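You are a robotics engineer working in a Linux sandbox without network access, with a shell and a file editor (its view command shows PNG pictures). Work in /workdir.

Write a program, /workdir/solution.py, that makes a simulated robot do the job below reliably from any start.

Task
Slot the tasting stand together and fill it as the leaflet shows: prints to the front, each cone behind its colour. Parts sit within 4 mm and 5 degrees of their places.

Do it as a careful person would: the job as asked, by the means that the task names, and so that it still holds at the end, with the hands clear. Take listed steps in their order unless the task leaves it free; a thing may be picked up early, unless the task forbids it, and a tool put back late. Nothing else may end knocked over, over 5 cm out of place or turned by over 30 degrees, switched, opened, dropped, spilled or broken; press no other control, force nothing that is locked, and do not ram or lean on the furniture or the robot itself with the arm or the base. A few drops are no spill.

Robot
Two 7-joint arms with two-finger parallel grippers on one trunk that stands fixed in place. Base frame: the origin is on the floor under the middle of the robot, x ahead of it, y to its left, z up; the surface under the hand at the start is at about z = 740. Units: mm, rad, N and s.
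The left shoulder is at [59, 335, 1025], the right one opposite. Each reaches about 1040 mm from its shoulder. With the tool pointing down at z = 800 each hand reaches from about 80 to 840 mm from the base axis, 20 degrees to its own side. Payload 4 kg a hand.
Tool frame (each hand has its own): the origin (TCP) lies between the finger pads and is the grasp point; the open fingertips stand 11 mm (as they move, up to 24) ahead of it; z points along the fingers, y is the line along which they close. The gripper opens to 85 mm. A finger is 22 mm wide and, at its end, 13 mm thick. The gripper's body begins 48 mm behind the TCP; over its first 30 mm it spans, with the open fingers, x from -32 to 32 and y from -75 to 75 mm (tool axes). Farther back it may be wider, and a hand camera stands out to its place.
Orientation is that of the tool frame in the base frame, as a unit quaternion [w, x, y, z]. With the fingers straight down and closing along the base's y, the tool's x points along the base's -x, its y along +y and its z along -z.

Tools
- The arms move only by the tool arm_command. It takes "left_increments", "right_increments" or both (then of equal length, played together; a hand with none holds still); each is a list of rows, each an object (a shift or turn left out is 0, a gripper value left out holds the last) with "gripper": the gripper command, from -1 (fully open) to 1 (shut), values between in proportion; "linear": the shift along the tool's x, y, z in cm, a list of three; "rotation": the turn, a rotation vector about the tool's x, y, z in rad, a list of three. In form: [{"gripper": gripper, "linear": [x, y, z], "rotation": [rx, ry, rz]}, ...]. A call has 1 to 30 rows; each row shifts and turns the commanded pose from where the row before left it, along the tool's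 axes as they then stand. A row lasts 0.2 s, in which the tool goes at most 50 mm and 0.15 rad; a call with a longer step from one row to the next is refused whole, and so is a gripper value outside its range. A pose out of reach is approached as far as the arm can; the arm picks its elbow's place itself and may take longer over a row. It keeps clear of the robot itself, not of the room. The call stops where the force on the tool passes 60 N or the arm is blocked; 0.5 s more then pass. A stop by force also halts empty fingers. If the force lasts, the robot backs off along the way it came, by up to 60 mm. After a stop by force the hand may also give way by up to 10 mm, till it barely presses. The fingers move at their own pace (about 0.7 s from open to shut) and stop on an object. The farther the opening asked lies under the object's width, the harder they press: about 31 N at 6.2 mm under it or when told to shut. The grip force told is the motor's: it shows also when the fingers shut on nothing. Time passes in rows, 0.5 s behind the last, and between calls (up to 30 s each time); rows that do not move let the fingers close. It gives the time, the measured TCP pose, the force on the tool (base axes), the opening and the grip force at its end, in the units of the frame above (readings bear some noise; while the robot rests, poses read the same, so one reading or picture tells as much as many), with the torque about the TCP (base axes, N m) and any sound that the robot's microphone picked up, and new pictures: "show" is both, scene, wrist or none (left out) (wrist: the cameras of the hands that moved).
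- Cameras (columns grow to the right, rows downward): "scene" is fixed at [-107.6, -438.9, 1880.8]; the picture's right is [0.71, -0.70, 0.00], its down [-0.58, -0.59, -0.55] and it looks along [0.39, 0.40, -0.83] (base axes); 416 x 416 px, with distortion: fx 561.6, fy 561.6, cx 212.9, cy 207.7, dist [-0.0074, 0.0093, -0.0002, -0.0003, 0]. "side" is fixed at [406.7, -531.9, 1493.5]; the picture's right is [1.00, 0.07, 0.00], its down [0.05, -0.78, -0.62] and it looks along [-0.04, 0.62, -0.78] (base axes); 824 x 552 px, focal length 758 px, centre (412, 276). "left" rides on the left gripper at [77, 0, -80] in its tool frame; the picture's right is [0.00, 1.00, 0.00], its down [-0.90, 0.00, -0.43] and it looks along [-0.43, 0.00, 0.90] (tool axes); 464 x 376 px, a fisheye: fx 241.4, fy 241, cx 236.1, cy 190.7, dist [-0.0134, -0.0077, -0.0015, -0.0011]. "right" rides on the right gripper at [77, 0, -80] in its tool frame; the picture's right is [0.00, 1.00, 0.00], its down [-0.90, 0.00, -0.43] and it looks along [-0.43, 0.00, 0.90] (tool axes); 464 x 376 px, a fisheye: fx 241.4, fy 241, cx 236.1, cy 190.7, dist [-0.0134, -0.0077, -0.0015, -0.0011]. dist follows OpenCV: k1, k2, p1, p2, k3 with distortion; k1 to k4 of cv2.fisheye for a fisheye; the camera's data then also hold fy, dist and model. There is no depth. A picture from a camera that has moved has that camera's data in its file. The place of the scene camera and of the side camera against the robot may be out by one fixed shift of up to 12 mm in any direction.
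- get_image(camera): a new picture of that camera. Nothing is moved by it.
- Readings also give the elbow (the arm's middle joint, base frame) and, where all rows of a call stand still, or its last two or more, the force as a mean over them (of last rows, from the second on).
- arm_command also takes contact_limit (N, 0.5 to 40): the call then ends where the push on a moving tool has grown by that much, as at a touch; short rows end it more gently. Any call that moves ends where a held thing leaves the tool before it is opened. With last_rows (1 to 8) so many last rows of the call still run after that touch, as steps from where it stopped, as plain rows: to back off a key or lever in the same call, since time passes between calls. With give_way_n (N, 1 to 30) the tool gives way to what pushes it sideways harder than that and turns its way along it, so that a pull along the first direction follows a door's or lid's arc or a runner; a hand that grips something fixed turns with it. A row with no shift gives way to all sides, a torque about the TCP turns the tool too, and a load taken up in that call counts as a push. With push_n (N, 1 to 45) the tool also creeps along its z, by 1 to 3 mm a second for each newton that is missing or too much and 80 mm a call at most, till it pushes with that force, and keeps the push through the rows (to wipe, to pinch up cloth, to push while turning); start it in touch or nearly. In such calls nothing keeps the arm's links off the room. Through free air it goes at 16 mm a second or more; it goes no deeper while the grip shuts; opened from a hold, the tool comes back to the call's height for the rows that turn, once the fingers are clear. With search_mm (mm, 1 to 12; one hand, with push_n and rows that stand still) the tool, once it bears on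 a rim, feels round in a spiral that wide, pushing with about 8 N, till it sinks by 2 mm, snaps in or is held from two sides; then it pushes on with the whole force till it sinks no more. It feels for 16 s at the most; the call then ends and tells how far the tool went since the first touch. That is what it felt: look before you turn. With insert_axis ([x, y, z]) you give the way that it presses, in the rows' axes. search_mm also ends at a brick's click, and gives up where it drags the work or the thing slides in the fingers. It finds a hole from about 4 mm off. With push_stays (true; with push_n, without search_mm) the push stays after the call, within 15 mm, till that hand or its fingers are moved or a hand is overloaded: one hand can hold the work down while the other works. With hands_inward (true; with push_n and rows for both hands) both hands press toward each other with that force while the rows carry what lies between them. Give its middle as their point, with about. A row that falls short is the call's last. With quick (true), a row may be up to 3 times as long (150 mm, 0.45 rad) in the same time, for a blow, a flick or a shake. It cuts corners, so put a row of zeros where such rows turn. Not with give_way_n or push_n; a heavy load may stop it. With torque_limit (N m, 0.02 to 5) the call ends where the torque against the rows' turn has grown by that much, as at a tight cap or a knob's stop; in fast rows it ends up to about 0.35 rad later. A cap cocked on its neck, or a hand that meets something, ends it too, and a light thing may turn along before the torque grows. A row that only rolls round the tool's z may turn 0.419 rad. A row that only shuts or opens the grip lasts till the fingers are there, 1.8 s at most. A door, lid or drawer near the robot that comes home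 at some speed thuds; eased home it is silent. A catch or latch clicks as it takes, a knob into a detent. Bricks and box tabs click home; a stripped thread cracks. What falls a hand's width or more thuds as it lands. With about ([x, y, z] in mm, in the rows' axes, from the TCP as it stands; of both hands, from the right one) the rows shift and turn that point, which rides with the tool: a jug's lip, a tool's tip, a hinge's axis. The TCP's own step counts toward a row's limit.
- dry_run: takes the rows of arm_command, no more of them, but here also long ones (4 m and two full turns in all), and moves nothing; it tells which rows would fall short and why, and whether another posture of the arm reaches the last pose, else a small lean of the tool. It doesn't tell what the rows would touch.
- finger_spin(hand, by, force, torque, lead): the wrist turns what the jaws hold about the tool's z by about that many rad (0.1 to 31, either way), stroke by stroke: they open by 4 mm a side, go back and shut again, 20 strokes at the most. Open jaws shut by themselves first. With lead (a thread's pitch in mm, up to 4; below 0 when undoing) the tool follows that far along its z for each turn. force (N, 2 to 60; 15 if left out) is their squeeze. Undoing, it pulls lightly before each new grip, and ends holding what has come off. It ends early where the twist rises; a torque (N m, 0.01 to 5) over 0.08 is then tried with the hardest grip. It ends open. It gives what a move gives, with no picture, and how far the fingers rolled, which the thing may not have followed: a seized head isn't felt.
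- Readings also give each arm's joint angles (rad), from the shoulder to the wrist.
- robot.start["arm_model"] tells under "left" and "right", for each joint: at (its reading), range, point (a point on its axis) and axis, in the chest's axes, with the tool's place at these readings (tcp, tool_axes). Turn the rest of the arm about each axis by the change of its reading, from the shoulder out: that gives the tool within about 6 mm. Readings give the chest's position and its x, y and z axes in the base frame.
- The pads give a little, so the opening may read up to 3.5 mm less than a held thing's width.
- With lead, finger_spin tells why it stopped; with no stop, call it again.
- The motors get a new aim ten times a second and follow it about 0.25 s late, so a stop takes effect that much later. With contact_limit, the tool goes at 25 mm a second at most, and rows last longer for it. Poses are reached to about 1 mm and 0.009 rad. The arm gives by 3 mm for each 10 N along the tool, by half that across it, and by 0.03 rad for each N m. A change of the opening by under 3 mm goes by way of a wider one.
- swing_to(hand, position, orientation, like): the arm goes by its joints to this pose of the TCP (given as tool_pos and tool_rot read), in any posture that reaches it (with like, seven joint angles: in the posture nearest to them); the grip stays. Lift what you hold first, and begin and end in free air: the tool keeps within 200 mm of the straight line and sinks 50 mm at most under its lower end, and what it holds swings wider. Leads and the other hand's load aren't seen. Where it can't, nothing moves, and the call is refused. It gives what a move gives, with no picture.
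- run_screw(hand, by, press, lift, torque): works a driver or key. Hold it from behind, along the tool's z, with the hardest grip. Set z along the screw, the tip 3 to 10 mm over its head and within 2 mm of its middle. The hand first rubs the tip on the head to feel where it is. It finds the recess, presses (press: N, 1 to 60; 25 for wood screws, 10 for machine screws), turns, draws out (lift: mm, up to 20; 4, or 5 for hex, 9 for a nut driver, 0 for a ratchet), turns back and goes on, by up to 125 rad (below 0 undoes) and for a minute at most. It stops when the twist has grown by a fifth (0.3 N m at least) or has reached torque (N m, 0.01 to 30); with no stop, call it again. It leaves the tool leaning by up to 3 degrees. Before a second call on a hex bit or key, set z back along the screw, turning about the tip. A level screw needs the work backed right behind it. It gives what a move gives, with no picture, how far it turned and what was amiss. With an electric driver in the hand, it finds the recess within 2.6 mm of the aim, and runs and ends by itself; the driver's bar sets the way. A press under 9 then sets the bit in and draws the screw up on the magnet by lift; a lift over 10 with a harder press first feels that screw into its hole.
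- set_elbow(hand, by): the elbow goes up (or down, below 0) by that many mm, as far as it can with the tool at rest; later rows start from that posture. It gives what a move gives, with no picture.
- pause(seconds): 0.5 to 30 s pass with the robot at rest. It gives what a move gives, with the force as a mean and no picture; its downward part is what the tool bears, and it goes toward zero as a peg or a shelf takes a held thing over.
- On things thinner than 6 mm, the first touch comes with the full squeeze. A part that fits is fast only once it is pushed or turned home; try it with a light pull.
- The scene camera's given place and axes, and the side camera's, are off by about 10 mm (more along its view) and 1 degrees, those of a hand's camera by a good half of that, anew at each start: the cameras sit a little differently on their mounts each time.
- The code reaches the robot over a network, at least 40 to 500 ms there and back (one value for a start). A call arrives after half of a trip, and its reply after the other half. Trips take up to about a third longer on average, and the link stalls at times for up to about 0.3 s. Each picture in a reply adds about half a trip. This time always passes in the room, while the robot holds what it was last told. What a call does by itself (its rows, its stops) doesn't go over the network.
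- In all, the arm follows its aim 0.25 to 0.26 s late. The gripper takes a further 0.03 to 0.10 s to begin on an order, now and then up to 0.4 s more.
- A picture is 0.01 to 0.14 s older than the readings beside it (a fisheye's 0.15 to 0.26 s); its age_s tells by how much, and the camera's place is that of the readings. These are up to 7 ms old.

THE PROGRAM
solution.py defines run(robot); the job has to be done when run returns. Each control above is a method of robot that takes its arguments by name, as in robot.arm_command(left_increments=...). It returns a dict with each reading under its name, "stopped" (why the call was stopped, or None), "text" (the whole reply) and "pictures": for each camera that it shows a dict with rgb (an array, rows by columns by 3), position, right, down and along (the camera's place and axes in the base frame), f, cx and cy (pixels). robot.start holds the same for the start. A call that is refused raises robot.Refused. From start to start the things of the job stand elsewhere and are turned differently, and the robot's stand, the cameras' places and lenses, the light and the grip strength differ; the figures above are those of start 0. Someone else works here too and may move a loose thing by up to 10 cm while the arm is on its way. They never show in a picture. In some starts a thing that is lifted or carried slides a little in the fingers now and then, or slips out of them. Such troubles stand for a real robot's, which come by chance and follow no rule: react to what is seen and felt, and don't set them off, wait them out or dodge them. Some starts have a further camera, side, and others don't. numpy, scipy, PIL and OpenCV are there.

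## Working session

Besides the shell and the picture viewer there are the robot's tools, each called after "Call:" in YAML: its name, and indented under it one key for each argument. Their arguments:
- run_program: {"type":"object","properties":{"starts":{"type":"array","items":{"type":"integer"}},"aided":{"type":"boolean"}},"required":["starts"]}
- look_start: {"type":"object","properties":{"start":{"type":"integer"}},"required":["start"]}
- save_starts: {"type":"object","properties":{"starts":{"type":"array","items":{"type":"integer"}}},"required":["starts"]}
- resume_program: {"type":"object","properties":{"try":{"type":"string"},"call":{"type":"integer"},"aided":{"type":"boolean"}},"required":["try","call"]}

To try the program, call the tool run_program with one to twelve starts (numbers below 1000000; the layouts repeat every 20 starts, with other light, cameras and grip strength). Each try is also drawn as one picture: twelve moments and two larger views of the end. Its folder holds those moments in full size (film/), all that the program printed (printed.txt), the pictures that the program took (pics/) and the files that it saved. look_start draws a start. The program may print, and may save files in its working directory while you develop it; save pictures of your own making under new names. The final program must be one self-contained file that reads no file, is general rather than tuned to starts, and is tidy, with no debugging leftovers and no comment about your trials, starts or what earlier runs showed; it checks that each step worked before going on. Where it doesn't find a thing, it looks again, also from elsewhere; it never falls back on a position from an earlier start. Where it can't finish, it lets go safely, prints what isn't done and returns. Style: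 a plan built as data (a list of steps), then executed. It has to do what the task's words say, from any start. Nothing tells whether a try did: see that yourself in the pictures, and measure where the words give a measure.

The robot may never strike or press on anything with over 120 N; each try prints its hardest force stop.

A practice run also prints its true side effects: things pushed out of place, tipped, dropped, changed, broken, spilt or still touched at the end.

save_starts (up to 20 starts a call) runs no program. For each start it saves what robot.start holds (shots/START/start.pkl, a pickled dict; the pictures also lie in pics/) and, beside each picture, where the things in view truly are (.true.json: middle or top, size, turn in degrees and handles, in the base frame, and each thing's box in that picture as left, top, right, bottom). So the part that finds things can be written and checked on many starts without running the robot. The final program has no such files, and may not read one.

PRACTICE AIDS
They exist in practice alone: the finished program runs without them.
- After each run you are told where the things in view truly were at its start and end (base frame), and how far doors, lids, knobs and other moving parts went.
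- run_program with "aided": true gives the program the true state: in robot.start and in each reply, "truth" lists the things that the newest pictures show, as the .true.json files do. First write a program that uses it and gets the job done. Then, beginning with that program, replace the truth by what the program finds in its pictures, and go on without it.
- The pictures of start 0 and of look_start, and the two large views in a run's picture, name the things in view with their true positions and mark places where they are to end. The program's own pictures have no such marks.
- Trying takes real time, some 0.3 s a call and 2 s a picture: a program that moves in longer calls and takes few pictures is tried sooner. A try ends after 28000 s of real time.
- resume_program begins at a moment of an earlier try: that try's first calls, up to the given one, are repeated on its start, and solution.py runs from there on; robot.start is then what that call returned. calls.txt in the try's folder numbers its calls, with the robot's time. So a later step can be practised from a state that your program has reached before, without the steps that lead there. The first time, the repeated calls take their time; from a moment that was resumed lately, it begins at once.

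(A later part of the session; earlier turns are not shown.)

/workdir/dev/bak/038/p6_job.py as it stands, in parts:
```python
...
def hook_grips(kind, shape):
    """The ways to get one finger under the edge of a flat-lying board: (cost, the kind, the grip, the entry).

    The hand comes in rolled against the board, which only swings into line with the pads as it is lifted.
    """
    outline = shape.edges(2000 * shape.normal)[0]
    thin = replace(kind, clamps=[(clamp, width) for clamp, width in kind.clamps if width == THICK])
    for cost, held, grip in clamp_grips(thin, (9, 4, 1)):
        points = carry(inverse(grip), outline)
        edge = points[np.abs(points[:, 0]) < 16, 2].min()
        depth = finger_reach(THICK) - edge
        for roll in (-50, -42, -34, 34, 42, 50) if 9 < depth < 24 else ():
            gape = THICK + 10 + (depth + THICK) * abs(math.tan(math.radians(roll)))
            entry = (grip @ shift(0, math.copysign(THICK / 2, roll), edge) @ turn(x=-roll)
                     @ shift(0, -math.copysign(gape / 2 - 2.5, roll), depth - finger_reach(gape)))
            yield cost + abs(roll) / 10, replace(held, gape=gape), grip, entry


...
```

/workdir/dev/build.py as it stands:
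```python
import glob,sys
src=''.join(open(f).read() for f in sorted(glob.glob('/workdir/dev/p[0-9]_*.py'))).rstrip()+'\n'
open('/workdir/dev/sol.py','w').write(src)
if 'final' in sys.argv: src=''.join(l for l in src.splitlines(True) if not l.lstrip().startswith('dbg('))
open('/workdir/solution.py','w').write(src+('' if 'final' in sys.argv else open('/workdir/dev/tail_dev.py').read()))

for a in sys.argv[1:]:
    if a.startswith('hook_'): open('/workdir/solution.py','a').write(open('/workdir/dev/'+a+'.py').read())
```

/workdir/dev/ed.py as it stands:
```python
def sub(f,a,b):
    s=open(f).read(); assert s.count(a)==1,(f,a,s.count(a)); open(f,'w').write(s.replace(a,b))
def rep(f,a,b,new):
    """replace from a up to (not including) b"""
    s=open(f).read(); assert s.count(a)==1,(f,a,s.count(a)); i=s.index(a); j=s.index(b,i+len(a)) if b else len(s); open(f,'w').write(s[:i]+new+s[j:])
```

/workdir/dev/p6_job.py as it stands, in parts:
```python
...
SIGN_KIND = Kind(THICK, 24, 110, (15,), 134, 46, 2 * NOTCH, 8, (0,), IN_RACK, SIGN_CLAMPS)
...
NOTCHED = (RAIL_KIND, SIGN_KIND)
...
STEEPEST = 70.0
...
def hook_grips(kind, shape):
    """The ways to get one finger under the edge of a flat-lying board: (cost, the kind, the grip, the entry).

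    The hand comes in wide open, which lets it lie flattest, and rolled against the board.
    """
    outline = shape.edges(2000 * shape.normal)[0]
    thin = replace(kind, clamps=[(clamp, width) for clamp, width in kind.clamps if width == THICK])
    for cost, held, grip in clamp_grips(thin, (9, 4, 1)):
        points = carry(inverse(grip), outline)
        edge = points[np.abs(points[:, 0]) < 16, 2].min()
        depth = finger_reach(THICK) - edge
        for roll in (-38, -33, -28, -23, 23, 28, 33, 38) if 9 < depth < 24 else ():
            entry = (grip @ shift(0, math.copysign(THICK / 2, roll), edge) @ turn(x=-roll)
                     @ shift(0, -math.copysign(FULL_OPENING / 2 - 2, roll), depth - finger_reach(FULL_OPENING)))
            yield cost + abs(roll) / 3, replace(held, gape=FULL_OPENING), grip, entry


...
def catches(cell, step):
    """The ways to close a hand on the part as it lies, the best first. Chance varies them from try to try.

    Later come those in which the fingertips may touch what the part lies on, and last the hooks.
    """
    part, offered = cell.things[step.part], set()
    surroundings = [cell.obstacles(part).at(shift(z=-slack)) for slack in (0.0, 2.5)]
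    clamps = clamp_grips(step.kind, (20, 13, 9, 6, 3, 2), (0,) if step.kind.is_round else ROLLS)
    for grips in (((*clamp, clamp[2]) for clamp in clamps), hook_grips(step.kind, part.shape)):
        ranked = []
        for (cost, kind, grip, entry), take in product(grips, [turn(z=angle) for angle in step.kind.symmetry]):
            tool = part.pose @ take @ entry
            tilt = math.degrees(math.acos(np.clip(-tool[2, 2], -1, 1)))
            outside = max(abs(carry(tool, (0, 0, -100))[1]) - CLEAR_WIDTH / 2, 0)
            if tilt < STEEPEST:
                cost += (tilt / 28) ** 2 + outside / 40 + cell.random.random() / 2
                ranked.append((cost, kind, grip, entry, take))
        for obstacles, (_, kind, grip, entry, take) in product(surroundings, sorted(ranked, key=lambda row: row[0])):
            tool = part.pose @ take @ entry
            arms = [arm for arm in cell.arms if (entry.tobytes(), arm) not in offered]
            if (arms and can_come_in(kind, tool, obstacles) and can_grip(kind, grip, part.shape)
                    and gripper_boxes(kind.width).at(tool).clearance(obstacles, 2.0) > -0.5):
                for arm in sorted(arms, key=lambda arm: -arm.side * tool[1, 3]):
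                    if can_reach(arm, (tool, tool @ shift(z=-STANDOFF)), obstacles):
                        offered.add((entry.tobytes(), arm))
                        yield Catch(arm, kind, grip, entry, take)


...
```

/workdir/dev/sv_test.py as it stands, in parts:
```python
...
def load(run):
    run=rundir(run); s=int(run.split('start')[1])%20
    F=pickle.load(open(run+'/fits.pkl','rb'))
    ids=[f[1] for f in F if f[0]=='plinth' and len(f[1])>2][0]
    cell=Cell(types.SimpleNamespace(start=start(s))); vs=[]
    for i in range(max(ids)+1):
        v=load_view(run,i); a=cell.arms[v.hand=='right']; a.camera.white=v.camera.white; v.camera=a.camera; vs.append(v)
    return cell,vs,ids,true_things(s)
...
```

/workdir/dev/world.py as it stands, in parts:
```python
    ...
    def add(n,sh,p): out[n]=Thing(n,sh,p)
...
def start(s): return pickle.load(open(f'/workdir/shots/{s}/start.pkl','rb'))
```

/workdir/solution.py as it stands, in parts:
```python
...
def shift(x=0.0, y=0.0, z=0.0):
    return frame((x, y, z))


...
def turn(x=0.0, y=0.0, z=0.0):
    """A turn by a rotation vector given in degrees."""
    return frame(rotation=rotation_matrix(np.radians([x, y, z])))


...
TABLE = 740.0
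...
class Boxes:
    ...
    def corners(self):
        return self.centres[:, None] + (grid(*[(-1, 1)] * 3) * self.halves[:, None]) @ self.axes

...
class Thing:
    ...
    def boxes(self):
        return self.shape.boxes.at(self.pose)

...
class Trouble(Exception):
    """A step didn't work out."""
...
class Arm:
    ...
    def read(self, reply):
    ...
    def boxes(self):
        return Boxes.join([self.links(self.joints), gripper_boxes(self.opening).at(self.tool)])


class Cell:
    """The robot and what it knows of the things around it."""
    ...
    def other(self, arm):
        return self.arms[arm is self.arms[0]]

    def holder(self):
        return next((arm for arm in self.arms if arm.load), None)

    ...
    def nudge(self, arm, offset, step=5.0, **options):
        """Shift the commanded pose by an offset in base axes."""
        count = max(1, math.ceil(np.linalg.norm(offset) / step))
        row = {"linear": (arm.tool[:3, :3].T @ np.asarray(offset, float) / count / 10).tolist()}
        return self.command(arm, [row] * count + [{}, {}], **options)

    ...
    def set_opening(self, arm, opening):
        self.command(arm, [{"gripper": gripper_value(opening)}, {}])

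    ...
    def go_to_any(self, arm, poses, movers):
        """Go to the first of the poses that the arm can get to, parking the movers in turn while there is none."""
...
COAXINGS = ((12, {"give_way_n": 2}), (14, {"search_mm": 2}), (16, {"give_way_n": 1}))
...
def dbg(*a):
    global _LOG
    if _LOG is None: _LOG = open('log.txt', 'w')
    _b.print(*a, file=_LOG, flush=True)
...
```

```bash
cd /workdir/dev; export OMP_NUM_THREADS=1; cat > /tmp/e3.py <<'EOF'
from ed import *
sub('p6_job.py','yield cost + abs(roll) / 3,','yield cost + abs(roll) / 10,')
sub('p6_job.py','''                cost += (tilt / 28) ** 2 + outside / 40 + cell.random.random() / 2
                ranked.append((cost, kind, grip, entry, take))
''','''                cost += (tilt / 28) ** 2 if entry is grip else (STEEPEST - tilt) / 3
                ranked.append((cost + outside / 40 + cell.random.random() / 2, kind, grip, entry, take))
''')
sub('p6_job.py','''    Later come those in which the fingertips may touch what the part lies on, and last the hooks.
''','''    Later come those in which the fingertips may touch what the part lies on, and last the hooks, the flattest first.
''')
EOF
PYTHONPATH=. python3 /tmp/e3.py; python3 build.py; timeout 550 python3 rescue3.py 040_start65 030_start60 029_start64 2>&1 | sed -E 's/ +/ /g; s/\[ /[/g'
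cat > hook_lay.py <<'EOF'

# ==== practice: lay the sign down on the rack a few times, and wedge the notched boards once
import random as _random
_RNG = _random.Random(); _LAYS = [2]; _MODE = {}; _SEEN = set(); _FORCED = set()
_put_down = put_down
def put_down(cell, step, seat):
    if step.kind is not SIGN_KIND or not _LAYS[0]:
        return _put_down(cell, step, seat)
    _LAYS[0] -= 1
    arm = cell.holder(); rack = cell.things['rack'].pose
    away = (_LAYS[0] + _MODE['phase']) % 2
    tries = []
    for _ in range(12):
        x, yaw = _RNG.uniform(-25, 25), _RNG.uniform(-8, 8)
        if away: tries += [rack @ shift(x, _RNG.uniform(45, 60), 30) @ turn(z=yaw) @ turn(x=-25) @ turn(z=f) @ arm.grip for f in (0, 180)]
        else: tries += [rack @ shift(x, _RNG.uniform(52, 58), 30) @ turn(z=yaw) @ turn(x=25) @ turn(z=f) @ arm.grip for f in (0, 180)]
    if not cell.go_to_any(arm, [shift(z=40) @ t for t in tries], (cell.other(arm), arm)):
        dbg('LAY impossible'); return _put_down(cell, step, seat)
    cell.nudge(arm, (0, 0, -45), 3.0, contact_limit=4)
    dbg('LAY', away)
    part, arm.load = arm.load, None
    cell.set_opening(arm, 85)
    cell.nudge(arm, (0, 0, 90), 15.0)
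    part.pose = shift(z=TABLE - part.boxes().corners[..., 2].min()) @ part.pose
    raise Trouble('laid down')
_line_up = line_up
def line_up(cell, step, seat, lookers, feeler):
    if step.kind in NOTCHED and step.part not in _SEEN:
        _SEEN.add(step.part)
        seat = seat @ shift(z=20) @ turn(y=_RNG.choice((-2.6, 2.6))) @ shift(z=-20)
        target = _line_up(cell, step, shift(z=5) @ seat, lookers, (0, 1.0))
        dbg('JAM pitched'); return shift(z=-5) @ target
    return _line_up(cell, step, seat, lookers, feeler)
_nudge = Cell.nudge
def _nudge2(self, arm, offset, step=5.0, **options):
    if _MODE.get('press') and arm.load and arm.load.name in _SEEN and offset[2] < 0:
        if options.get('contact_limit') == 12: return None
        if options.get('contact_limit') == 8: offset = (0, 0, offset[2] + 16)
    return _nudge(self, arm, offset, step, **options)
Cell.nudge = _nudge2
_sits_right = sits_right
def sits_right(cell, step, views):
    ok = _sits_right(cell, step, views)
    if step.part in _SEEN and step.part not in _FORCED and _MODE['press']:
        _FORCED.add(step.part); return False
    return ok
_make_plan = make_plan
def make_plan(cell, colours):
    global COAXINGS
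    x = cell.robot.start['left_tool_pos'][0]; _RNG.seed(repr(x))
    _MODE['press'] = any(abs(x - k) < 1 for k in (440.7, 499.5, 479.7)); _MODE['phase'] = int(x) % 2
    if _MODE['press']: COAXINGS = ()
    return _make_plan(cell, colours)[:5]
ATTEMPTS = 7
def inspect(cell, plan): pass
EOF
python3 build.py hook_lay; python3 -c "import ast;ast.parse(open('/workdir/solution.py').read())"
```

```text
040_start65 [0.98 0.03 -0.2 ] left tilt 55 roll 28 [613. 425. 794.] [0.5 -0.6 -0.6] 85 [-121. 0. 15.] [0.7 0. 0.7] 15 [45. 0. 109.] [0. 0. -1.] 12s
040_start65 [0.98 -0.04 -0.18] left tilt 57 roll 23 [627. 435. 792.] [0.8 -0. -0.5] 85 [-122. 0. 15.] [0. 0. 1.] 15 [-24. 0. 113.] [-0.7 0. -0.7] 15 [-62. 0. 107.] [0.3 0. -1. ] 29s
030_start60 [-0.97 -0.26 0. ] right tilt 57 roll 33 [528. 207. 796.] [-0.2 0.8 -0.5] 85 [118. 0. 34.] [-1. 0. 0.] 24 [0. 0. 95.] [0. 0. -1.] 5s
030_start60 [-0.97 -0.26 0.01] right tilt 57 roll 33 [526. 215. 796.] [-0.2 0.8 -0.5] 85 [118. 0. 34.] [-1. 0. 0.] 24 [0. 0. 95.] [0. 0. -1.] 4s
029_start64 [0.94 -0.27 -0.2 ] left tilt 51 roll 28 [545. 151. 801.] [0.7 0.2 -0.6] 85 [-120. 0. 17.] [0.5 0. 0.9] 24 [4. 0. 96.] [0.3 0. -1. ] 4s
```

Call:
run_program:
  starts: [60,65,1047,1077]

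```text
start 60: the program ran to its end; ended at 810 s after 258 calls; force stops 0; side effects: none; picture: runs/041_start60/film.png
truly, at the start (base frame, mm): stand plinth middle [402.0, -10.0, 752.0], turned -92.0 degrees; side board middle [447.0, 304.0, 795.0], turned -75.0 degrees; side board middle [487.0, 315.0, 795.0], turned -75.0 degrees; label rail middle [406.0, 293.0, 771.0], turned -75.0 degrees; sign board middle [528.0, 326.0, 813.0], turned -75.0 degrees; cone shelf middle [261.0, 316.0, 757.0], turned -86.0 degrees; red sample cone middle [451.0, -218.0, 806.0], turned -83.0 degrees; yellow sample cone middle [300.0, -237.0, 806.0], turned -83.0 degrees; green sample cone middle [526.0, -209.0, 806.0], turned -83.0 degrees; blue sample cone middle [375.0, -228.0, 806.0], turned -83.0 degrees; toothpick pot middle [529.0, -5.0, 769.0], turned -116.0 degrees; board rest middle [467.0, 309.0, 752.0], turned -75.0 degrees; cone carrier middle [413.0, -223.0, 782.0], turned -83.0 degrees; leaflet middle [697.0, -15.0, 873.0], turned -92.0 degrees; shelf rest middle [261.0, 316.0, 747.0], turned -86.0 degrees; cover knob middle [506.0, 500.0, 753.0], turned 90.0 degrees
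truly, at the end (base frame, mm): stand plinth middle [403.0, -10.0, 752.0], turned -92.0 degrees; side board middle [418.0, -126.0, 798.0], turned 178.0 degrees; side board middle [425.0, 104.0, 798.0], turned 178.0 degrees; label rail middle [372.0, -9.0, 824.0], turned -92.0 degrees; sign board middle [471.0, -12.0, 866.0], turned -92.0 degrees; cone shelf middle [421.0, -11.0, 842.0], turned -92.0 degrees; red sample cone middle [451.0, -218.0, 806.0], turned -83.0 degrees; yellow sample cone middle [300.0, -237.0, 806.0], turned -83.0 degrees; green sample cone middle [526.0, -209.0, 806.0], turned -83.0 degrees; blue sample cone middle [375.0, -228.0, 806.0], turned -83.0 degrees; toothpick pot middle [529.0, -5.0, 769.0], turned -116.0 degrees; press arm middle [466.0, -595.0, 827.0], turned -90.0 degrees; pink snack pot middle [280.0, 610.0, 765.0], turned -88.0 degrees; red snack pot middle [280.0, 722.0, 765.0], turned -87.0 degrees; cloth cover middle [466.0, -610.0, 798.0], turned -90.0 degrees; teal snack pot middle [393.0, 609.0, 765.0], turned -94.0 degrees
The stand is built and filled.

start 65: the program ran to its end; ended at 870 s after 271 calls; force stops 0; side effects: none; picture: runs/041_start65/film.png
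truly, at the start (base frame, mm): stand plinth middle [580.0, -11.0, 752.0], turned -88.0 degrees; side board middle [516.0, 288.0, 795.0], turned -82.0 degrees; side board middle [557.0, 294.0, 795.0], turned -82.0 degrees; label rail middle [474.0, 282.0, 771.0], turned -82.0 degrees; sign board middle [599.0, 300.0, 813.0], turned -82.0 degrees; cone shelf middle [370.0, 212.0, 757.0], turned -101.0 degrees; red sample cone middle [568.0, -278.0, 806.0], turned -96.0 degrees; yellow sample cone middle [417.0, -263.0, 806.0], turned -96.0 degrees; green sample cone middle [644.0, -285.0, 806.0], turned -96.0 degrees; blue sample cone middle [492.0, -270.0, 806.0], turned -96.0 degrees; toothpick pot middle [432.0, -51.0, 769.0], turned 36.0 degrees; cone carrier middle [530.0, -274.0, 782.0], turned -96.0 degrees; shelf rest middle [370.0, 212.0, 747.0], turned -101.0 degrees; board rest middle [537.0, 291.0, 752.0], turned -82.0 degrees; burnt heating bar middle [386.0, -445.0, 756.0], turned -90.0 degrees; card rest middle [386.0, -445.0, 746.0], turned -90.0 degrees
truly, at the end (base frame, mm): stand plinth middle [580.0, -11.0, 752.0], turned -87.0 degrees; side board middle [604.0, -125.0, 798.0], turned -177.0 degrees; side board middle [594.0, 105.0, 798.0], turned -177.0 degrees; label rail middle [549.0, -12.0, 824.0], turned -87.0 degrees; sign board middle [649.0, -8.0, 866.0], turned -88.0 degrees; cone shelf middle [599.0, -10.0, 842.0], turned -87.0 degrees; red sample cone middle [568.0, -278.0, 806.0], turned -96.0 degrees; yellow sample cone middle [417.0, -263.0, 806.0], turned -96.0 degrees; green sample cone middle [644.0, -285.0, 806.0], turned -96.0 degrees; blue sample cone middle [492.0, -270.0, 806.0], turned -96.0 degrees; toothpick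 pot middle [432.0, -51.0, 769.0], turned 36.0 degrees; pink snack pot middle [380.0, 610.0, 765.0], turned -88.0 degrees; red snack pot middle [380.0, 723.0, 765.0], turned -87.0 degrees; red scrap tray middle [389.0, -725.0, 751.0], turned -90.0 degrees; seed jar middle [421.0, 500.0, 763.0], turned -90.0 degrees; press arm middle [566.0, -595.0, 827.0], turned -90.0 degrees
The stand is built and filled.

start 1047: the program ran to its end; ended at 806 s after 248 calls; force stops 0; side effects: none; picture: runs/041_start1047/film.png
truly, at the start (base frame, mm): stand plinth middle [516.0, 11.0, 752.0], turned -92.0 degrees; side board middle [503.0, 361.0, 795.0], turned -98.0 degrees; side board middle [545.0, 355.0, 795.0], turned -98.0 degrees; label rail middle [462.0, 367.0, 771.0], turned -98.0 degrees; sign board middle [586.0, 350.0, 813.0], turned -98.0 degrees; cone shelf middle [315.0, 297.0, 757.0], turned -99.0 degrees; red sample cone middle [460.0, -223.0, 806.0], turned -85.0 degrees; yellow sample cone middle [309.0, -236.0, 806.0], turned -85.0 degrees; green sample cone middle [536.0, -216.0, 806.0], turned -85.0 degrees; blue sample cone middle [385.0, -230.0, 806.0], turned -85.0 degrees; toothpick pot middle [307.0, -3.0, 769.0], turned -169.0 degrees; cone carrier middle [423.0, -226.0, 782.0], turned -85.0 degrees; board rest middle [524.0, 358.0, 752.0], turned -98.0 degrees; leaflet middle [738.0, 4.0, 873.0], turned -92.0 degrees; burnt heating bar middle [336.0, -395.0, 756.0], turned -90.0 degrees; card rest middle [336.0, -395.0, 746.0], turned -90.0 degrees
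truly, at the end (base frame, mm): stand plinth middle [516.0, 11.0, 752.0], turned -92.0 degrees; side board middle [531.0, -104.0, 798.0], turned -2.0 degrees; side board middle [537.0, 126.0, 798.0], turned 178.0 degrees; label rail middle [484.0, 12.0, 824.0], turned -92.0 degrees; sign board middle [584.0, 9.0, 866.0], turned -91.0 degrees; cone shelf middle [534.0, 10.0, 842.0], turned -91.0 degrees; red sample cone middle [460.0, -223.0, 806.0], turned -85.0 degrees; yellow sample cone middle [309.0, -236.0, 806.0], turned -85.0 degrees; green sample cone middle [536.0, -216.0, 806.0], turned -85.0 degrees; blue sample cone middle [385.0, -230.0, 806.0], turned -85.0 degrees; toothpick pot middle [307.0, -3.0, 769.0], turned -169.0 degrees; pink snack pot middle [330.0, 660.0, 765.0], turned -88.0 degrees; red scrap tray middle [339.0, -675.0, 751.0], turned -90.0 degrees; seed jar middle [371.0, 550.0, 763.0], turned -90.0 degrees; press arm middle [516.0, -545.0, 827.0], turned -90.0 degrees; red snack pot middle [330.0, 772.0, 765.0], turned -87.0 degrees
The stand is built and filled.

start 1077: the program ran to its end; ended at 914 s after 288 calls; force stops 0; side effects: none; picture: runs/041_start1077/film.png
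truly, at the start (base frame, mm): stand plinth middle [458.0, -7.0, 752.0], turned -89.0 degrees; side board middle [418.0, 290.0, 795.0], turned -93.0 degrees; side board middle [460.0, 288.0, 795.0], turned -93.0 degrees; label rail middle [376.0, 293.0, 771.0], turned -93.0 degrees; sign board middle [502.0, 286.0, 813.0], turned -93.0 degrees; cone shelf middle [260.0, 257.0, 757.0], turned -97.0 degrees; red sample cone middle [412.0, -252.0, 806.0], turned -107.0 degrees; yellow sample cone middle [266.0, -208.0, 806.0], turned -107.0 degrees; green sample cone middle [484.0, -275.0, 806.0], turned -107.0 degrees; blue sample cone middle [339.0, -230.0, 806.0], turned -107.0 degrees; toothpick pot middle [328.0, 75.0, 769.0], turned -49.0 degrees; board rest middle [439.0, 289.0, 752.0], turned -93.0 degrees; cone carrier middle [375.0, -241.0, 782.0], turned -107.0 degrees; shelf rest middle [260.0, 257.0, 747.0], turned -97.0 degrees; leaflet middle [676.0, -28.0, 873.0], turned -89.0 degrees; cover knob middle [506.0, 500.0, 753.0], turned 90.0 degrees
truly, at the end (base frame, mm): stand plinth middle [459.0, -7.0, 752.0], turned -89.0 degrees; side board middle [480.0, -121.0, 798.0], turned -179.0 degrees; side board middle [477.0, 109.0, 798.0], turned 1.0 degrees; label rail middle [428.0, -7.0, 824.0], turned -89.0 degrees; sign board middle [528.0, -5.0, 866.0], turned -89.0 degrees; cone shelf middle [478.0, -6.0, 842.0], turned -89.0 degrees; red sample cone middle [412.0, -252.0, 806.0], turned -107.0 degrees; yellow sample cone middle [266.0, -208.0, 806.0], turned -107.0 degrees; green sample cone middle [484.0, -275.0, 806.0], turned -107.0 degrees; blue sample cone middle [339.0, -230.0, 806.0], turned -107.0 degrees; toothpick pot middle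 [328.0, 75.0, 769.0], turned -49.0 degrees; press arm middle [466.0, -595.0, 827.0], turned -90.0 degrees; pink snack pot middle [280.0, 610.0, 765.0], turned -88.0 degrees; cloth cover middle [466.0, -610.0, 798.0], turned -90.0 degrees; teal snack pot middle [393.0, 609.0, 765.0], turned -94.0 degrees; red scrap tray middle [289.0, -725.0, 751.0], turned -90.0 degrees
The stand is built and filled.
```

```bash
cd /workdir/runs; for d in 041_start*; do echo == $d; sed -n '/STEP label/,$p' $d/log.txt | grep -E "^JAM|TROUBLE|short|coaxed|SEATED (l|s)|push_n|LAY|FOUND|rescue l|rescue r|limit': 25" | sed -E "s/ T \[[^]]*\]//; s/ q \[[^]]*\]//; s/ +/ /g; s/\[ /[/g; s/array//g; s/arm_c //" | cut -c1-120 | head -30; done
```

```text
== 041_start1047
JAM pitched
 short 12.4 [-0.95 -0.77]
 SEATED label rail True [0.18 0.08 0.48 0.35 -0.12 0.09]
#126 365s r 20 {'push_n': 15} [482.5, -82.6, 872.6] F [-1.0, -1.1, 15.0] w 0.0 26.0 
 SEATED label rail True [-0.2 0.93 -1.6 -1.41 -0.26 -0.15]
TROUBLE Trouble('the cone shelf slipped out of the hand')
FOUND cone shelf [533.43 10.57 841.77] [-0.01 0. 1. ]
TROUBLE Trouble('the sign board slipped out of the hand')
FOUND sign board [551.43 412.28 766.53] [-0.9 0.44 0.01]
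 rescue left [(6.0, ([-45., 0., 118.]), ([-0., 0., -1.]))]
#209 664s l 11 {'contact_limit': 25} [537.3, 468.4, 841.8] F [0.5, -0.3, -0.1] w 6.1 34.8 
LAY impossible
JAM pitched
 short 13.9 [-0.7 -0.88]
 SEATED sign board True [-0.48 -0.12 0.4 0.44 -0.32 0.01]
#236 755s r 20 {'push_n': 15} [582.0, -84.5, 949.9] F [-0.9, -0.7, 15.4] w 0.0 28.0 
 SEATED sign board True [0.01 0.52 -0.31 -0.78 0.34 0.34]
== 041_start1077
JAM pitched
 short 16.2 [1.03 0.66]
 SEATED label rail True [-0.29 0.29 1.32 0.28 -0.05 -0.06]
#158 458s r 20 {'push_n': 15} [427.0, -101.2, 872.5] F [-1.4, -1.4, 16.6] w 0.0 11.1 
 SEATED label rail True [-0.1 0.56 0.68 -0.15 0.04 -0.05]
 short -0.4 [0.36 0.35]
LAY 0
TROUBLE Trouble('laid down')
FOUND sign board [417.23 301.64 766.85] [-1. 0.06 0.01]
 rescue left [(6.0, ([-118., 0., 15.]), ([0.97, 0. , 0.26])), (6.0, ([0., 0., 95.]), ([0., 0., -1.]))]
TROUBLE Blocked('the fingers met something beside the sign board')
FOUND sign board [417.06 301.31 767.1 ] [-1. 0.06 0.01]
 rescue left [(6.0, ([-118., -0., 90.]), ([1., -0., 0.])), (6.0, ([0., 0., 95.]), ([0., 0., -1.]))]
#240 764s l 22 {'contact_limit': 25} [413.4, 397.1, 914.9] F [0.0, 0.2, -0.9] w 6.2 20.4 
LAY impossible
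JAM pitched
 short 12.3 [-0.34 -0.2 ]
 SEATED sign board True [-6.75 0.57 8.29 -0.01 -4.23 0.22]
#277 870s r 20 {'push_n': 15} [528.4, -84.5, 953.6] F [-0.1, -0.7, 14.2] w 0.0 17.1 
 SEATED sign board True [0.17 0.05 0.64 -0.12 0.32 0. ]
== 041_start60
JAM pitched
 short 0.7 [2.23 -0.14]
 SEATED label rail True [-0.53 0.54 -0.22 0.4 0.18 0.01]
 short -1.4 [0.82 0.25]
LAY 1
TROUBLE Trouble('laid down')
FOUND sign board [566.68 360.49 755.5 ] [0.93 0.26 -0.26]
 rescue left [(6.0, ([-113., -0., 16.]), ([0.97, -0. , 0.26])), (6.0, ([0., 0., 95.]), ([0., 0., -1.]))]
#179 545s l 16 {'contact_limit': 25} [504.6, 462.6, 880.6] F [-0.2, -1.0, -1.8] w 6.0 35.5 
LAY 0
TROUBLE Trouble('laid down')
FOUND sign board [439.42 302.92 766.63] [-0.96 -0.26 0.01]
 rescue right [(6.0, ([118., 0., 14.]), ([-1., 0., 0.])), (6.0, ([0., 0., 95.]), ([0., 0., -1.]))]
#220 705s r 22 {'contact_limit': 25} [530.9, 230.1, 912.0] F [-0.3, -0.5, -1.5] w 6.0 35.0 
JAM pitched
 short 15.2 [0.19 -0.16]
#249 780s l 20 {'push_n': 12} [470.7, -16.4, 930.8] F [-0.2, -2.8, 10.2] w 6.2 35.1 
 coaxed {'give_way_n': 2} 12.2
#250 783s l 3 {'push_n': 14, 'search_mm': 2} [471.6, -11.3, 921.7] F [-0.1, 0.3, 0.9] w 6.2 34.9 q the left tool went si
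 coaxed {'search_mm': 2} 3.0
#251 787s l 20 {'push_n': 16} [471.9, -9.7, 921.5] F [-2.0, 2.0, 15.5] w 6.2 34.6 
 coaxed {'give_way_n': 1} 2.8
 SEATED sign board True [0.66 0.41 -0.72 -0.45 0.22 -0.06]
== 041_start65
JAM pitched
 short 13.3 [-0.37 -0.97]
 SEATED label rail True [0.32 -0.02 0.38 0.4 -0.02 -0.1 ]
#125 352s r 20 {'push_n': 15} [552.8, -107.1, 872.7] F [-2.1, -1.2, 14.4] w 0.2 24.0 
 SEATED label rail True [-0.1 -0.23 0.93 0.13 -0.21 -0.06]
 short 0.6 [0.42 0.35]
LAY 1
TROUBLE Trouble('laid down')
FOUND sign board [598.72 307.34 827.21] [-0. 0. 1.]
LAY 0
TROUBLE Trouble('laid down')
FOUND sign board [509.73 286.09 767.41] [-0.99 -0.14 0. ]
 rescue left [(6.0, ([-118., 0., 89.]), ([0.97, 0. , -0.26])), (6.0, ([-4., 0., 96.]), ([-0.26, 0. , -0.97]))]
TROUBLE Blocked('the left hand met something')
FOUND sign board [509.87 286.14 767.49] [-0.99 -0.14 0. ]
 rescue left [(6.0, ([-118., -0., 90.]), ([1., -0., 0.])), (6.0, ([-4., 0., 96.]), ([-0.26, 0. , -0.97]))]
#228 725s l 22 {'contact_limit': 25} [487.5, 377.8, 916.2] F [-0.4, 0.4, -1.3] w 5.5 32.7 
JAM pitched
 short 13.5 [0.47 0.81]
 SEATED sign board True [-7.04 1.05 9.38 0.45 -4.42 0.23]
#260 822s r 20 {'push_n': 15} [654.9, -89.1, 953.4] F [-1.0, -0.3, 14.7] w 0.0 27.5 
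 SEATED sign board True [-0.08 0.2 0.71 0.08 0.17 -0.05]
```

```bash
cd /workdir/dev; ls; wc -l p[0-9]_*.py; cat build.py
```

```text
__pycache__
bak
build.py
cal.py
cal0.pkl
cal2.py
cal3.py
cmp.py
col_test.py
cone_test.py
ed.py
edge_test.py
ex.sh
fake.py
fk.sh
geo.py
geo2.py
geo3.py
geo4.py
grip_view.py
hook_bare.py
hook_cfg.py
hook_drop.py
hook_jam.py
hook_jam2.py
hook_lay.py
hook_move.py
hook_sign.py
hook_some.py
hook_stats.py
hunt_test.py
kin_test.py
landed.py
leaf.py
lg.sh
lib.py
mounts.py
nov_test.py
ov.py
p1_math.py
p2_shapes.py
p3_vision.py
p4_arm.py
p5_survey.py
p6_job.py
p7_hands.py
plan_test.py
pot_test.py
pot_test2.py
prof.py
rect.py
rescue2.py
rescue3.py
rescue_test.py
resid.py
sheet.py
shots.py
shove_test.py
show.py
sm.sh
sol.py
stats_fit.py
stray2.py
stray_test.py
strays.pkl
strays2.pkl
stuck.py
sv_test.py
t1.py
t10.py
t11.py
t12.py
t13.py
t2.py
t3.py
t4.py
t5.py
t6.py
t7.py
t8.py
t9.py
tail_dev.py
why.py
why2.py
why3.py
world.py
    74 p1_math.py
   306 p2_shapes.py
   348 p3_vision.py
   399 p4_arm.py
   376 p5_survey.py
   335 p6_job.py
   470 p7_hands.py
  2308 total
import glob,sys
src=''.join(open(f).read() for f in sorted(glob.glob('/workdir/dev/p[0-9]_*.py'))).rstrip()+'\n'
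open('/workdir/dev/sol.py','w').write(src)
if 'final' in sys.argv: src=''.join(l for l in src.splitlines(True) if not l.lstrip().startswith('dbg('))
open('/workdir/solution.py','w').write(src+('' if 'final' in sys.argv else open('/workdir/dev/tail_dev.py').read()))

for a in sys.argv[1:]:
    if a.startswith('hook_'): open('/workdir/solution.py','a').write(open('/workdir/dev/'+a+'.py').read())
```

```bash
cd /workdir/dev; mkdir -p bak/041; cp p[0-9]_*.py bak/041/; cat p1_math.py p2_shapes.py
```

```text
import math
from contextlib import suppress
from dataclasses import dataclass, field, replace
from functools import cache, cached_property
from itertools import islice, permutations, product

import cv2
import numpy as np
from scipy import ndimage
from scipy.spatial.transform import Rotation

# ---------------------------------------------------------------- frames (4 x 4, mm)


def frame(position=(0, 0, 0), rotation=None):
    result = np.eye(4)
    result[:3, 3] = position
    if rotation is not None:
        result[:3, :3] = rotation
    return result


def shift(x=0.0, y=0.0, z=0.0):
    return frame((x, y, z))


def rotation_matrix(vector):
    return cv2.Rodrigues(np.asarray(vector, float))[0]


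def rotation_vector(matrix):
    return Rotation.from_matrix(matrix[:3, :3]).as_rotvec()


def turn(x=0.0, y=0.0, z=0.0):
    """A turn by a rotation vector given in degrees."""
    return frame(rotation=rotation_matrix(np.radians([x, y, z])))


def inverse(pose):
    return frame(-pose[:3, :3].T @ pose[:3, 3], pose[:3, :3].T)


def carry(pose, points):
    return np.asarray(points, float) @ pose[:3, :3].T + pose[:3, 3]


def from_twist(twist):
    return frame(twist[:3], rotation_matrix(twist[3:]))


def to_twist(pose):
    return np.concatenate([pose[:3, 3], rotation_vector(pose)])


def heading(pose):
    return math.degrees(math.atan2(pose[1, 0], pose[0, 0]))


def wrap(degrees):
    return (degrees + 180.0) % 360.0 - 180.0


def gap(first, second):
    """Distance (mm) and angle (degrees) between two poses."""
    twist = to_twist(inverse(first) @ second)
    return float(np.linalg.norm(twist[:3])), math.degrees(np.linalg.norm(twist[3:]))


def unit(vectors):
    vectors = np.asarray(vectors, float)
    return vectors / (np.linalg.norm(vectors, axis=-1, keepdims=True) + 1e-12)


# ---------------------------------------------------------------- the parts (mm)
# A part's x runs to the right, its y to the back and its z up; its origin is under its middle.

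TABLE = 740.0
THICK = 6.0
PLINTH_TOP = 24.0
SLOT_X, SLOT_Y = 115.0, 18.5
POCKET = (70.0, -65.7)
POCKET_DEPTH = 16.0
TAB, SHOULDER, NOTCH, NOTCH_Y = 15.0, 90.0, 20.0, 50.0
HOLES = (-79.5, -26.5, 26.5, 79.5)
CONE_HEIGHT, CONE_RADIUS, CONE_SUNK = 100.0, 23.0, 69.5
POT_HEIGHT, POT_RADIUS = 46.0, 14.0
CONE_COLOURS = ("red", "yellow", "green", "blue")

# Hue, half width of the hue, saturation range and brightness range, taking the table as white.
PAINTS = {
    "brown": (18, 9, (0.24, 0.58), (0.25, 0.80)),
    "wood": (35, 6, (0.27, 0.68), (0.35, 2.0)),
    "red": (2, 10, (0.52, 1.0), (0.22, 2.0)),
    "yellow": (47, 7, (0.62, 1.0), (0.25, 2.0)),
    "green": (118, 25, (0.35, 1.0), (0.14, 2.0)),
    "blue": (226, 18, (0.42, 1.0), (0.14, 2.0)),
    "gold": (32, 18, (0.2, 0.72), (0.4, 2.0)),
    "white": (0, 360, (-1.0, 0.22), (0.72, 2.0)),
    "ink": (0, 360, (-1.0, 2.0), (-1.0, 0.55)),
    "picks": (34, 14, (0.25, 0.85), (0.08, 0.85)),
}


class Boxes:
    """A set of oriented boxes."""

    def __init__(self, centres, halves, axes):
        self.centres, self.halves, self.axes = centres, halves, axes

    @staticmethod
    def of(spans):
        """From rows of x0, x1, y0, y1, z0, z1."""
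        spans = np.asarray(spans, float).reshape(-1, 3, 2)
        return Boxes(spans.mean(2), np.abs(np.diff(spans, axis=2))[..., 0] / 2,
                     np.tile(np.eye(3), (len(spans), 1, 1)))

    @staticmethod
    def around(start, end, radius):
        """A square bar from start to end."""
        along = unit(end - start)
        across = unit(np.cross(along, (0, 0, 1) if abs(along[2]) < 0.9 else (1, 0, 0)))
        half = (radius, radius, np.linalg.norm(end - start) / 2 + 0.7 * radius)
        return Boxes(((start + end) / 2)[None], np.array([half]),
                     np.array([[across, np.cross(along, across), along]]))

    @staticmethod
    def join(groups):
        groups = [Boxes.of([])] + list(groups)
        return Boxes(*(np.concatenate([getattr(group, name) for group in groups])
                       for name in ("centres", "halves", "axes")))

    def __getitem__(self, which):
        return Boxes(self.centres[which], self.halves[which], self.axes[which])

    def at(self, pose):
        return Boxes(carry(pose, self.centres), self.halves, self.axes @ pose[:3, :3].T)

    def grown(self, margin):
        return Boxes(self.centres, self.halves + margin, self.axes)

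    @cached_property
    def extents(self):
        return (np.abs(self.axes) * self.halves[:, :, None]).sum(1)

    @cached_property
    def corners(self):
        return self.centres[:, None] + (grid(*[(-1, 1)] * 3) * self.halves[:, None]) @ self.axes

    def clearance(self, other, enough=30.0):
        """The distance to the other boxes (a lower bound, up to enough); below 0 where they overlap."""
        offsets = other.centres[None] - self.centres[:, None]
        a, b = np.nonzero((np.abs(offsets) - self.extents[:, None] - other.extents[None]).max(2) < enough)
        if not len(a):
            return enough
        mine, theirs = self.axes[a], other.axes[b]
        normals = np.concatenate([mine, theirs, unit(np.cross(mine[:, :, None], theirs[:, None]).reshape(-1, 9, 3))], 1)
        apart = (np.abs(normals @ offsets[a, b][:, :, None])
                 - np.abs(normals @ mine.transpose(0, 2, 1)) @ self.halves[a][:, :, None]
                 - np.abs(normals @ theirs.transpose(0, 2, 1)) @ other.halves[b][:, :, None])[..., 0]
        apart[(normals ** 2).sum(2) < 0.9] = -np.inf
        return min(float(apart.max(1).min()), enough)

    def hide(self, eye, points):
        """For each point, whether a box stands between it and the eye."""
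        starts = np.einsum("bij,bj->bi", self.axes, eye - self.centres)[:, None]
        rays = (points - eye)[None] @ self.axes.transpose(0, 2, 1)
        rays[np.abs(rays) < 1e-9] = 1e-9
        halves = self.halves[:, None]
        low, high = (-halves - starts) / rays, (halves - starts) / rays
        enter, leave = np.minimum(low, high).max(2), np.maximum(low, high).min(2)
        return ((enter < leave) & (enter > 0) & (enter < 1)).any(0)


def rectangle(x0, x1, y0, y1):
    return [(x0, y0), (x1, y0), (x1, y1), (x0, y1)]


def circle(x, y, radius, count=20):
    angles = np.arange(count) * 2 * np.pi / count
    radius *= 1 + (np.pi / count) ** 2 / 2
    return list(zip(x + radius * np.cos(angles), y + radius * np.sin(angles)))


def mirrored(right_half):
    return right_half + [(-x, y) for x, y in reversed(right_half)]


def grid(xs, ys, zs):
    return np.stack(np.meshgrid(xs, ys, zs, indexing="ij"), -1).reshape(-1, 3).astype(float)


class Board:
    """A flat part: its outline, holes and prints, extruded along y (upright) or along z."""

    def __init__(self, paint, outline, depth, upright, spans, holes=(), pits=(), spacing=6.0):
        self.boxes = Boxes.of(spans)
        self.paint, self.spacing, self.upright = paint, spacing, upright
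        self.normal = np.array([0.0, -1, 0] if upright else [0.0, 0, 1])
        self.levels = (-depth / 2, depth / 2) if upright else (0.0, depth)
        self.rows, self.paints = [], []
        for loop in [outline] + [hole[::-1] for hole in holes]:
            self._add_loop(loop)
        for pit in pits:
            self.add_print(pit[::-1], paint)

    def _lift(self, point, level=0.0):
        flat = (point[0], 0, point[1]) if self.upright else (point[0], point[1], 0)
        return np.array(flat, float) + level * self.normal

    def _walk(self, loop):
        """Points along a loop, with the way along it and the way out of it."""
        loop = np.array(loop, float)
        for start, end in zip(loop, np.roll(loop, -1, 0)):
            length = np.linalg.norm(end - start)
            along = (end - start) / length
            count = max(2 if length > 5.5 else 1, int(length / self.spacing))
            for share in (np.arange(count) + 0.5) / count:
                yield start + share * (end - start), self._lift(along), self._lift((along[1], -along[0]))

    def _add(self, point, tangent, first, second, paint):
        """An edge point that shows where just one of the two facets that meet in it does."""
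        self.rows.append(np.concatenate([point, tangent, first, second]))
        self.paints.append(paint)

    def _add_loop(self, loop):
        for point, along, out in self._walk(loop):
            for level, side in zip(self.levels, (-1, 1)):
                self._add(self._lift(point, level), along, side * self.normal, out, self.paint)
        loop = np.array(loop, float)
        for before, corner, after in zip(np.roll(loop, 1, 0), loop, np.roll(loop, -1, 0)):
            into, onward = unit(corner - before), unit(after - corner)
            if into[0] * onward[1] - into[1] * onward[0] > 0.5:
                for level in np.linspace(*self.levels, 7)[2:5]:
                    self._add(self._lift(corner, level), self.normal, self._lift((into[1], -into[0])),
                              self._lift((onward[1], -onward[0])), self.paint)

    def add_print(self, loop, paint):
        """An edge of paint on the front (or top) face."""
        for point, along, out in self._walk(loop):
            self._add(self._lift(point, self.levels[1]), along, self.normal, 1e-6 * out, paint)

    def edges(self, eye):
        """The edge points that face the eye: place, tangent, the way into their paint, the paint."""
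        points, tangents, first, second = np.split(np.array(self.rows), 4, axis=1)
        sight = unit(eye - points)
        facing_first, facing_second = (sight * first).sum(1), (sight * second).sum(1)
        printed = np.linalg.norm(second, axis=1) < 0.5
        shown = np.where(printed, facing_first > 0.2, (facing_first > 0) != (facing_second > 0))
        inward = np.where(printed[:, None], -unit(second), -(first + second))
        return points[shown], tangents[shown], inward[shown], np.array(self.paints)[shown]


def round_spans(radius, bottom, top):
    """Boxes that together come close to a cylinder."""
    square = Boxes.of([(-radius, radius, -0.27 * radius, 0.27 * radius, bottom, top)])
    return Boxes.join(square.at(turn(z=angle)) for angle in range(0, 180, 30))


def ring(radius, height, angles):
    """Points, tangents and outward directions of a level circle."""
    out = np.stack([np.cos(angles), np.sin(angles), 0 * angles], 1)
    return radius * out + (0, 0, height), np.cross((0, 0, 1), out), out


def flanks(eye, radius, slope, heights):
    """The two outline flanks of an upright round body whose radius grows by slope from radius at z = 0."""
    reach = (radius + slope * eye[2]) / max(np.hypot(eye[0], eye[1]), 1e-6)
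    if abs(reach) > 0.95:
        return []
    angles = math.atan2(eye[1], eye[0]) + np.array([-1, 1]) * math.acos(reach)
    rings = [ring(radius + slope * height, height, angles) for height in heights]
    return [(points, unit(slope * out + (0, 0, 1)), -out) for points, _, out in rings]


class Cone:
    SLOPE = 0.215
    normal = np.array([0.0, -1, 0])

    def __init__(self, paint):
        self.paint = paint
        self.boxes = Boxes.join([round_spans(CONE_RADIUS, 85, CONE_HEIGHT), round_spans(19.5, 68, 85),
                                 Boxes.of([(-14, 14, -14, 14, 35, 68), (-7, 7, -7, 7, 0, 35)])])

    def edges(self, eye):
        tip = CONE_RADIUS - self.SLOPE * CONE_HEIGHT
        pieces = flanks(eye, tip, self.SLOPE, list(range(6, 62, 5)) + list(range(74, 100, 3)))
        points, tangents, out = ring(CONE_RADIUS, CONE_HEIGHT, np.radians(np.arange(0, 360, 10)))
        outer = (unit(eye - points) * (out - (0, 0, self.SLOPE))).sum(1) > 0.12
        pieces.append((points[outer], tangents[outer], -(self.SLOPE * out + (0, 0, 1))[outer]))
        paints = [self.paint] * sum(len(piece[0]) for piece in pieces)
        beyond = ~outer & (eye[2] > CONE_HEIGHT)
        pieces.append((points[beyond], tangents[beyond], -out[beyond]))
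        paints += [""] * int(beyond.sum())
        return (*(np.concatenate(column) for column in zip(*pieces)), np.array(paints))


class Pot:
    paint, normal = "white", Cone.normal
    boxes = Boxes.join([round_spans(POT_RADIUS, 0, POT_HEIGHT), Boxes.of([(-9, 9, -9, 9, POT_HEIGHT, 58)])])

    def edges(self, eye):
        around = math.atan2(eye[1], eye[0]) + np.radians(np.arange(-105, 106, 7))
        foot, foot_tangents, _ = ring(POT_RADIUS, 0.0, around[5:-5:2])
        pieces = [ring(11.8, POT_HEIGHT, around), (foot, foot_tangents, np.tile([0.0, 0, 1], (len(foot), 1)))]
        paints = ["white"] * (len(around) + len(foot))
        pieces += flanks(eye, POT_RADIUS, 0.0, range(8, 47, 3))
        columns = [np.concatenate(column) for column in zip(*pieces)]
        return (*columns, np.array(paints + [""] * (len(columns[0]) - len(paints))))


def notched_foot(x):
    """The right half of the lower edge of a board that hangs in the side boards' notches."""
    return [(x - 6.3, 0), (x - 3.3, 3), (x - 3.3, NOTCH), (x + 3.3, NOTCH), (x + 3.3, 3), (x + 6.3, 0),
            (128, 0), (131, 3)]


def both_sides(spans):
    return list(spans) + [(-x1, -x0, *rest) for x0, x1, *rest in spans]


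def make_rail(colours):
    rail = Board("white", mirrored(notched_foot(SLOT_X) + [(131, 47), (128, 50)]), THICK, True,
                 [(-111.7, 111.7, -3, 3, 0, 50)]
                 + both_sides([(111.7, 118.3, -3, 3, NOTCH, 50), (118.3, 131, -3, 3, 0, 50)]))
    for x, colour in zip(HOLES, colours):
        rail.add_print(rectangle(x - 21.2, x + 21.2, 21, 44), colour)
    return rail


PLINTH = Board("brown", rectangle(-135, 135, -88.5, 88.5), PLINTH_TOP, False,
               [(-135, 135, -88.5, 88.5, 0, PLINTH_TOP)], spacing=7.0,
               pits=[circle(*POCKET, 14.7)]
               + [rectangle(x - 3.3, x + 3.3, SLOT_Y - 40.5, SLOT_Y + 40.5) for x in (-SLOT_X, SLOT_X)])
SIDE = Board("wood", mirrored([(40, 2), (40, 16), (66, 16), (66, 87.5), (63, 90.5), (56.3, 90.5), (53.3, 87.5),
                               (53.3, 70.5), (46.7, 70.5), (46.7, 87.5), (43.7, 90.5), (12, 90.5), (12, 96),
                               (9, 99)]), THICK, True,
             [(-40, 40, -3, 3, 0, TAB), (-66, 66, -3, 3, TAB, 70), (-46.7, 46.7, -3, 3, 70, SHOULDER),
              (-12, 12, -3, 3, SHOULDER, 99)] + both_sides([(53.3, 66, -3, 3, 70, SHOULDER)]), spacing=4.0)
SIGN = Board("red", mirrored(notched_foot(SLOT_X) + [(131, 105), (110, 121.5), (55, 133.5)]), THICK, True,
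             [(-111.7, 111.7, -3, 3, 0, 122), (-100, 100, -3, 3, 122, 127), (-75, 75, -3, 3, 127, 134)]
             + both_sides([(111.7, 118.3, -3, 3, NOTCH, 118), (118.3, 131, -3, 3, 0, 110)]))
SHELF = Board("wood", rectangle(-131, 131, -26, 26), THICK, False,
              [(-131, 131, y0, y1, 0, THICK) for y0, y1 in ((-26, -16.5), (16.5, 26))]
              + [(x - 10, x + 10, -16.5, 16.5, 0, THICK) for x in (-53, 0, 53)]
              + both_sides([(96, 111.3, -16.5, 16.5, 0, THICK), (118.7, 131, -16.5, 16.5, 0, THICK)]),
              holes=[circle(x, 0, 16.5) for x in HOLES]
              + [rectangle(x - 3.7, x + 3.7, -12.5, 12.5) for x in (-SLOT_X, SLOT_X)])
POT = Pot()


class Fixture:
    """A thing that is only kept clear of."""
    paint = None

    def __init__(self, boxes):
        self.boxes = boxes


RACK = Fixture(Boxes.of([(-100, 100, -85, 85, 0, 6)]
                        + [(-100, 100, y + d, y + d + 7, 6, 24) for y in (-63, -21, 21, 63) for d in (-11, 4)]))
SHELF_REST = Fixture(Boxes.of(both_sides([(46, 59, -34, 34, 0, 14)])))
CARRIER = Fixture(Boxes.of([(-150, 150, -40, 40, 79, 85), (-150, 150, -40, 40, 0, 4)]
                           + both_sides([(144, 150, -40, 40, 0, 85)])))
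UNSEEN = Fixture(Boxes.of([(150, 900, -700, 700, TABLE, TABLE + 142)]))
LEAFLET_LEAN = 36.0
LEAFLET = Fixture(Boxes.of([(-215, 215, -12, 120, 0, 330)]).at(turn(x=-LEAFLET_LEAN)))


class Thing:
    def __init__(self, name, shape, pose):
        self.name, self.shape, self.pose = name, shape, pose

    def boxes(self):
        return self.shape.boxes.at(self.pose)

    def moved(self, motion):
        return Thing(self.name, self.shape, motion @ self.pose)
```

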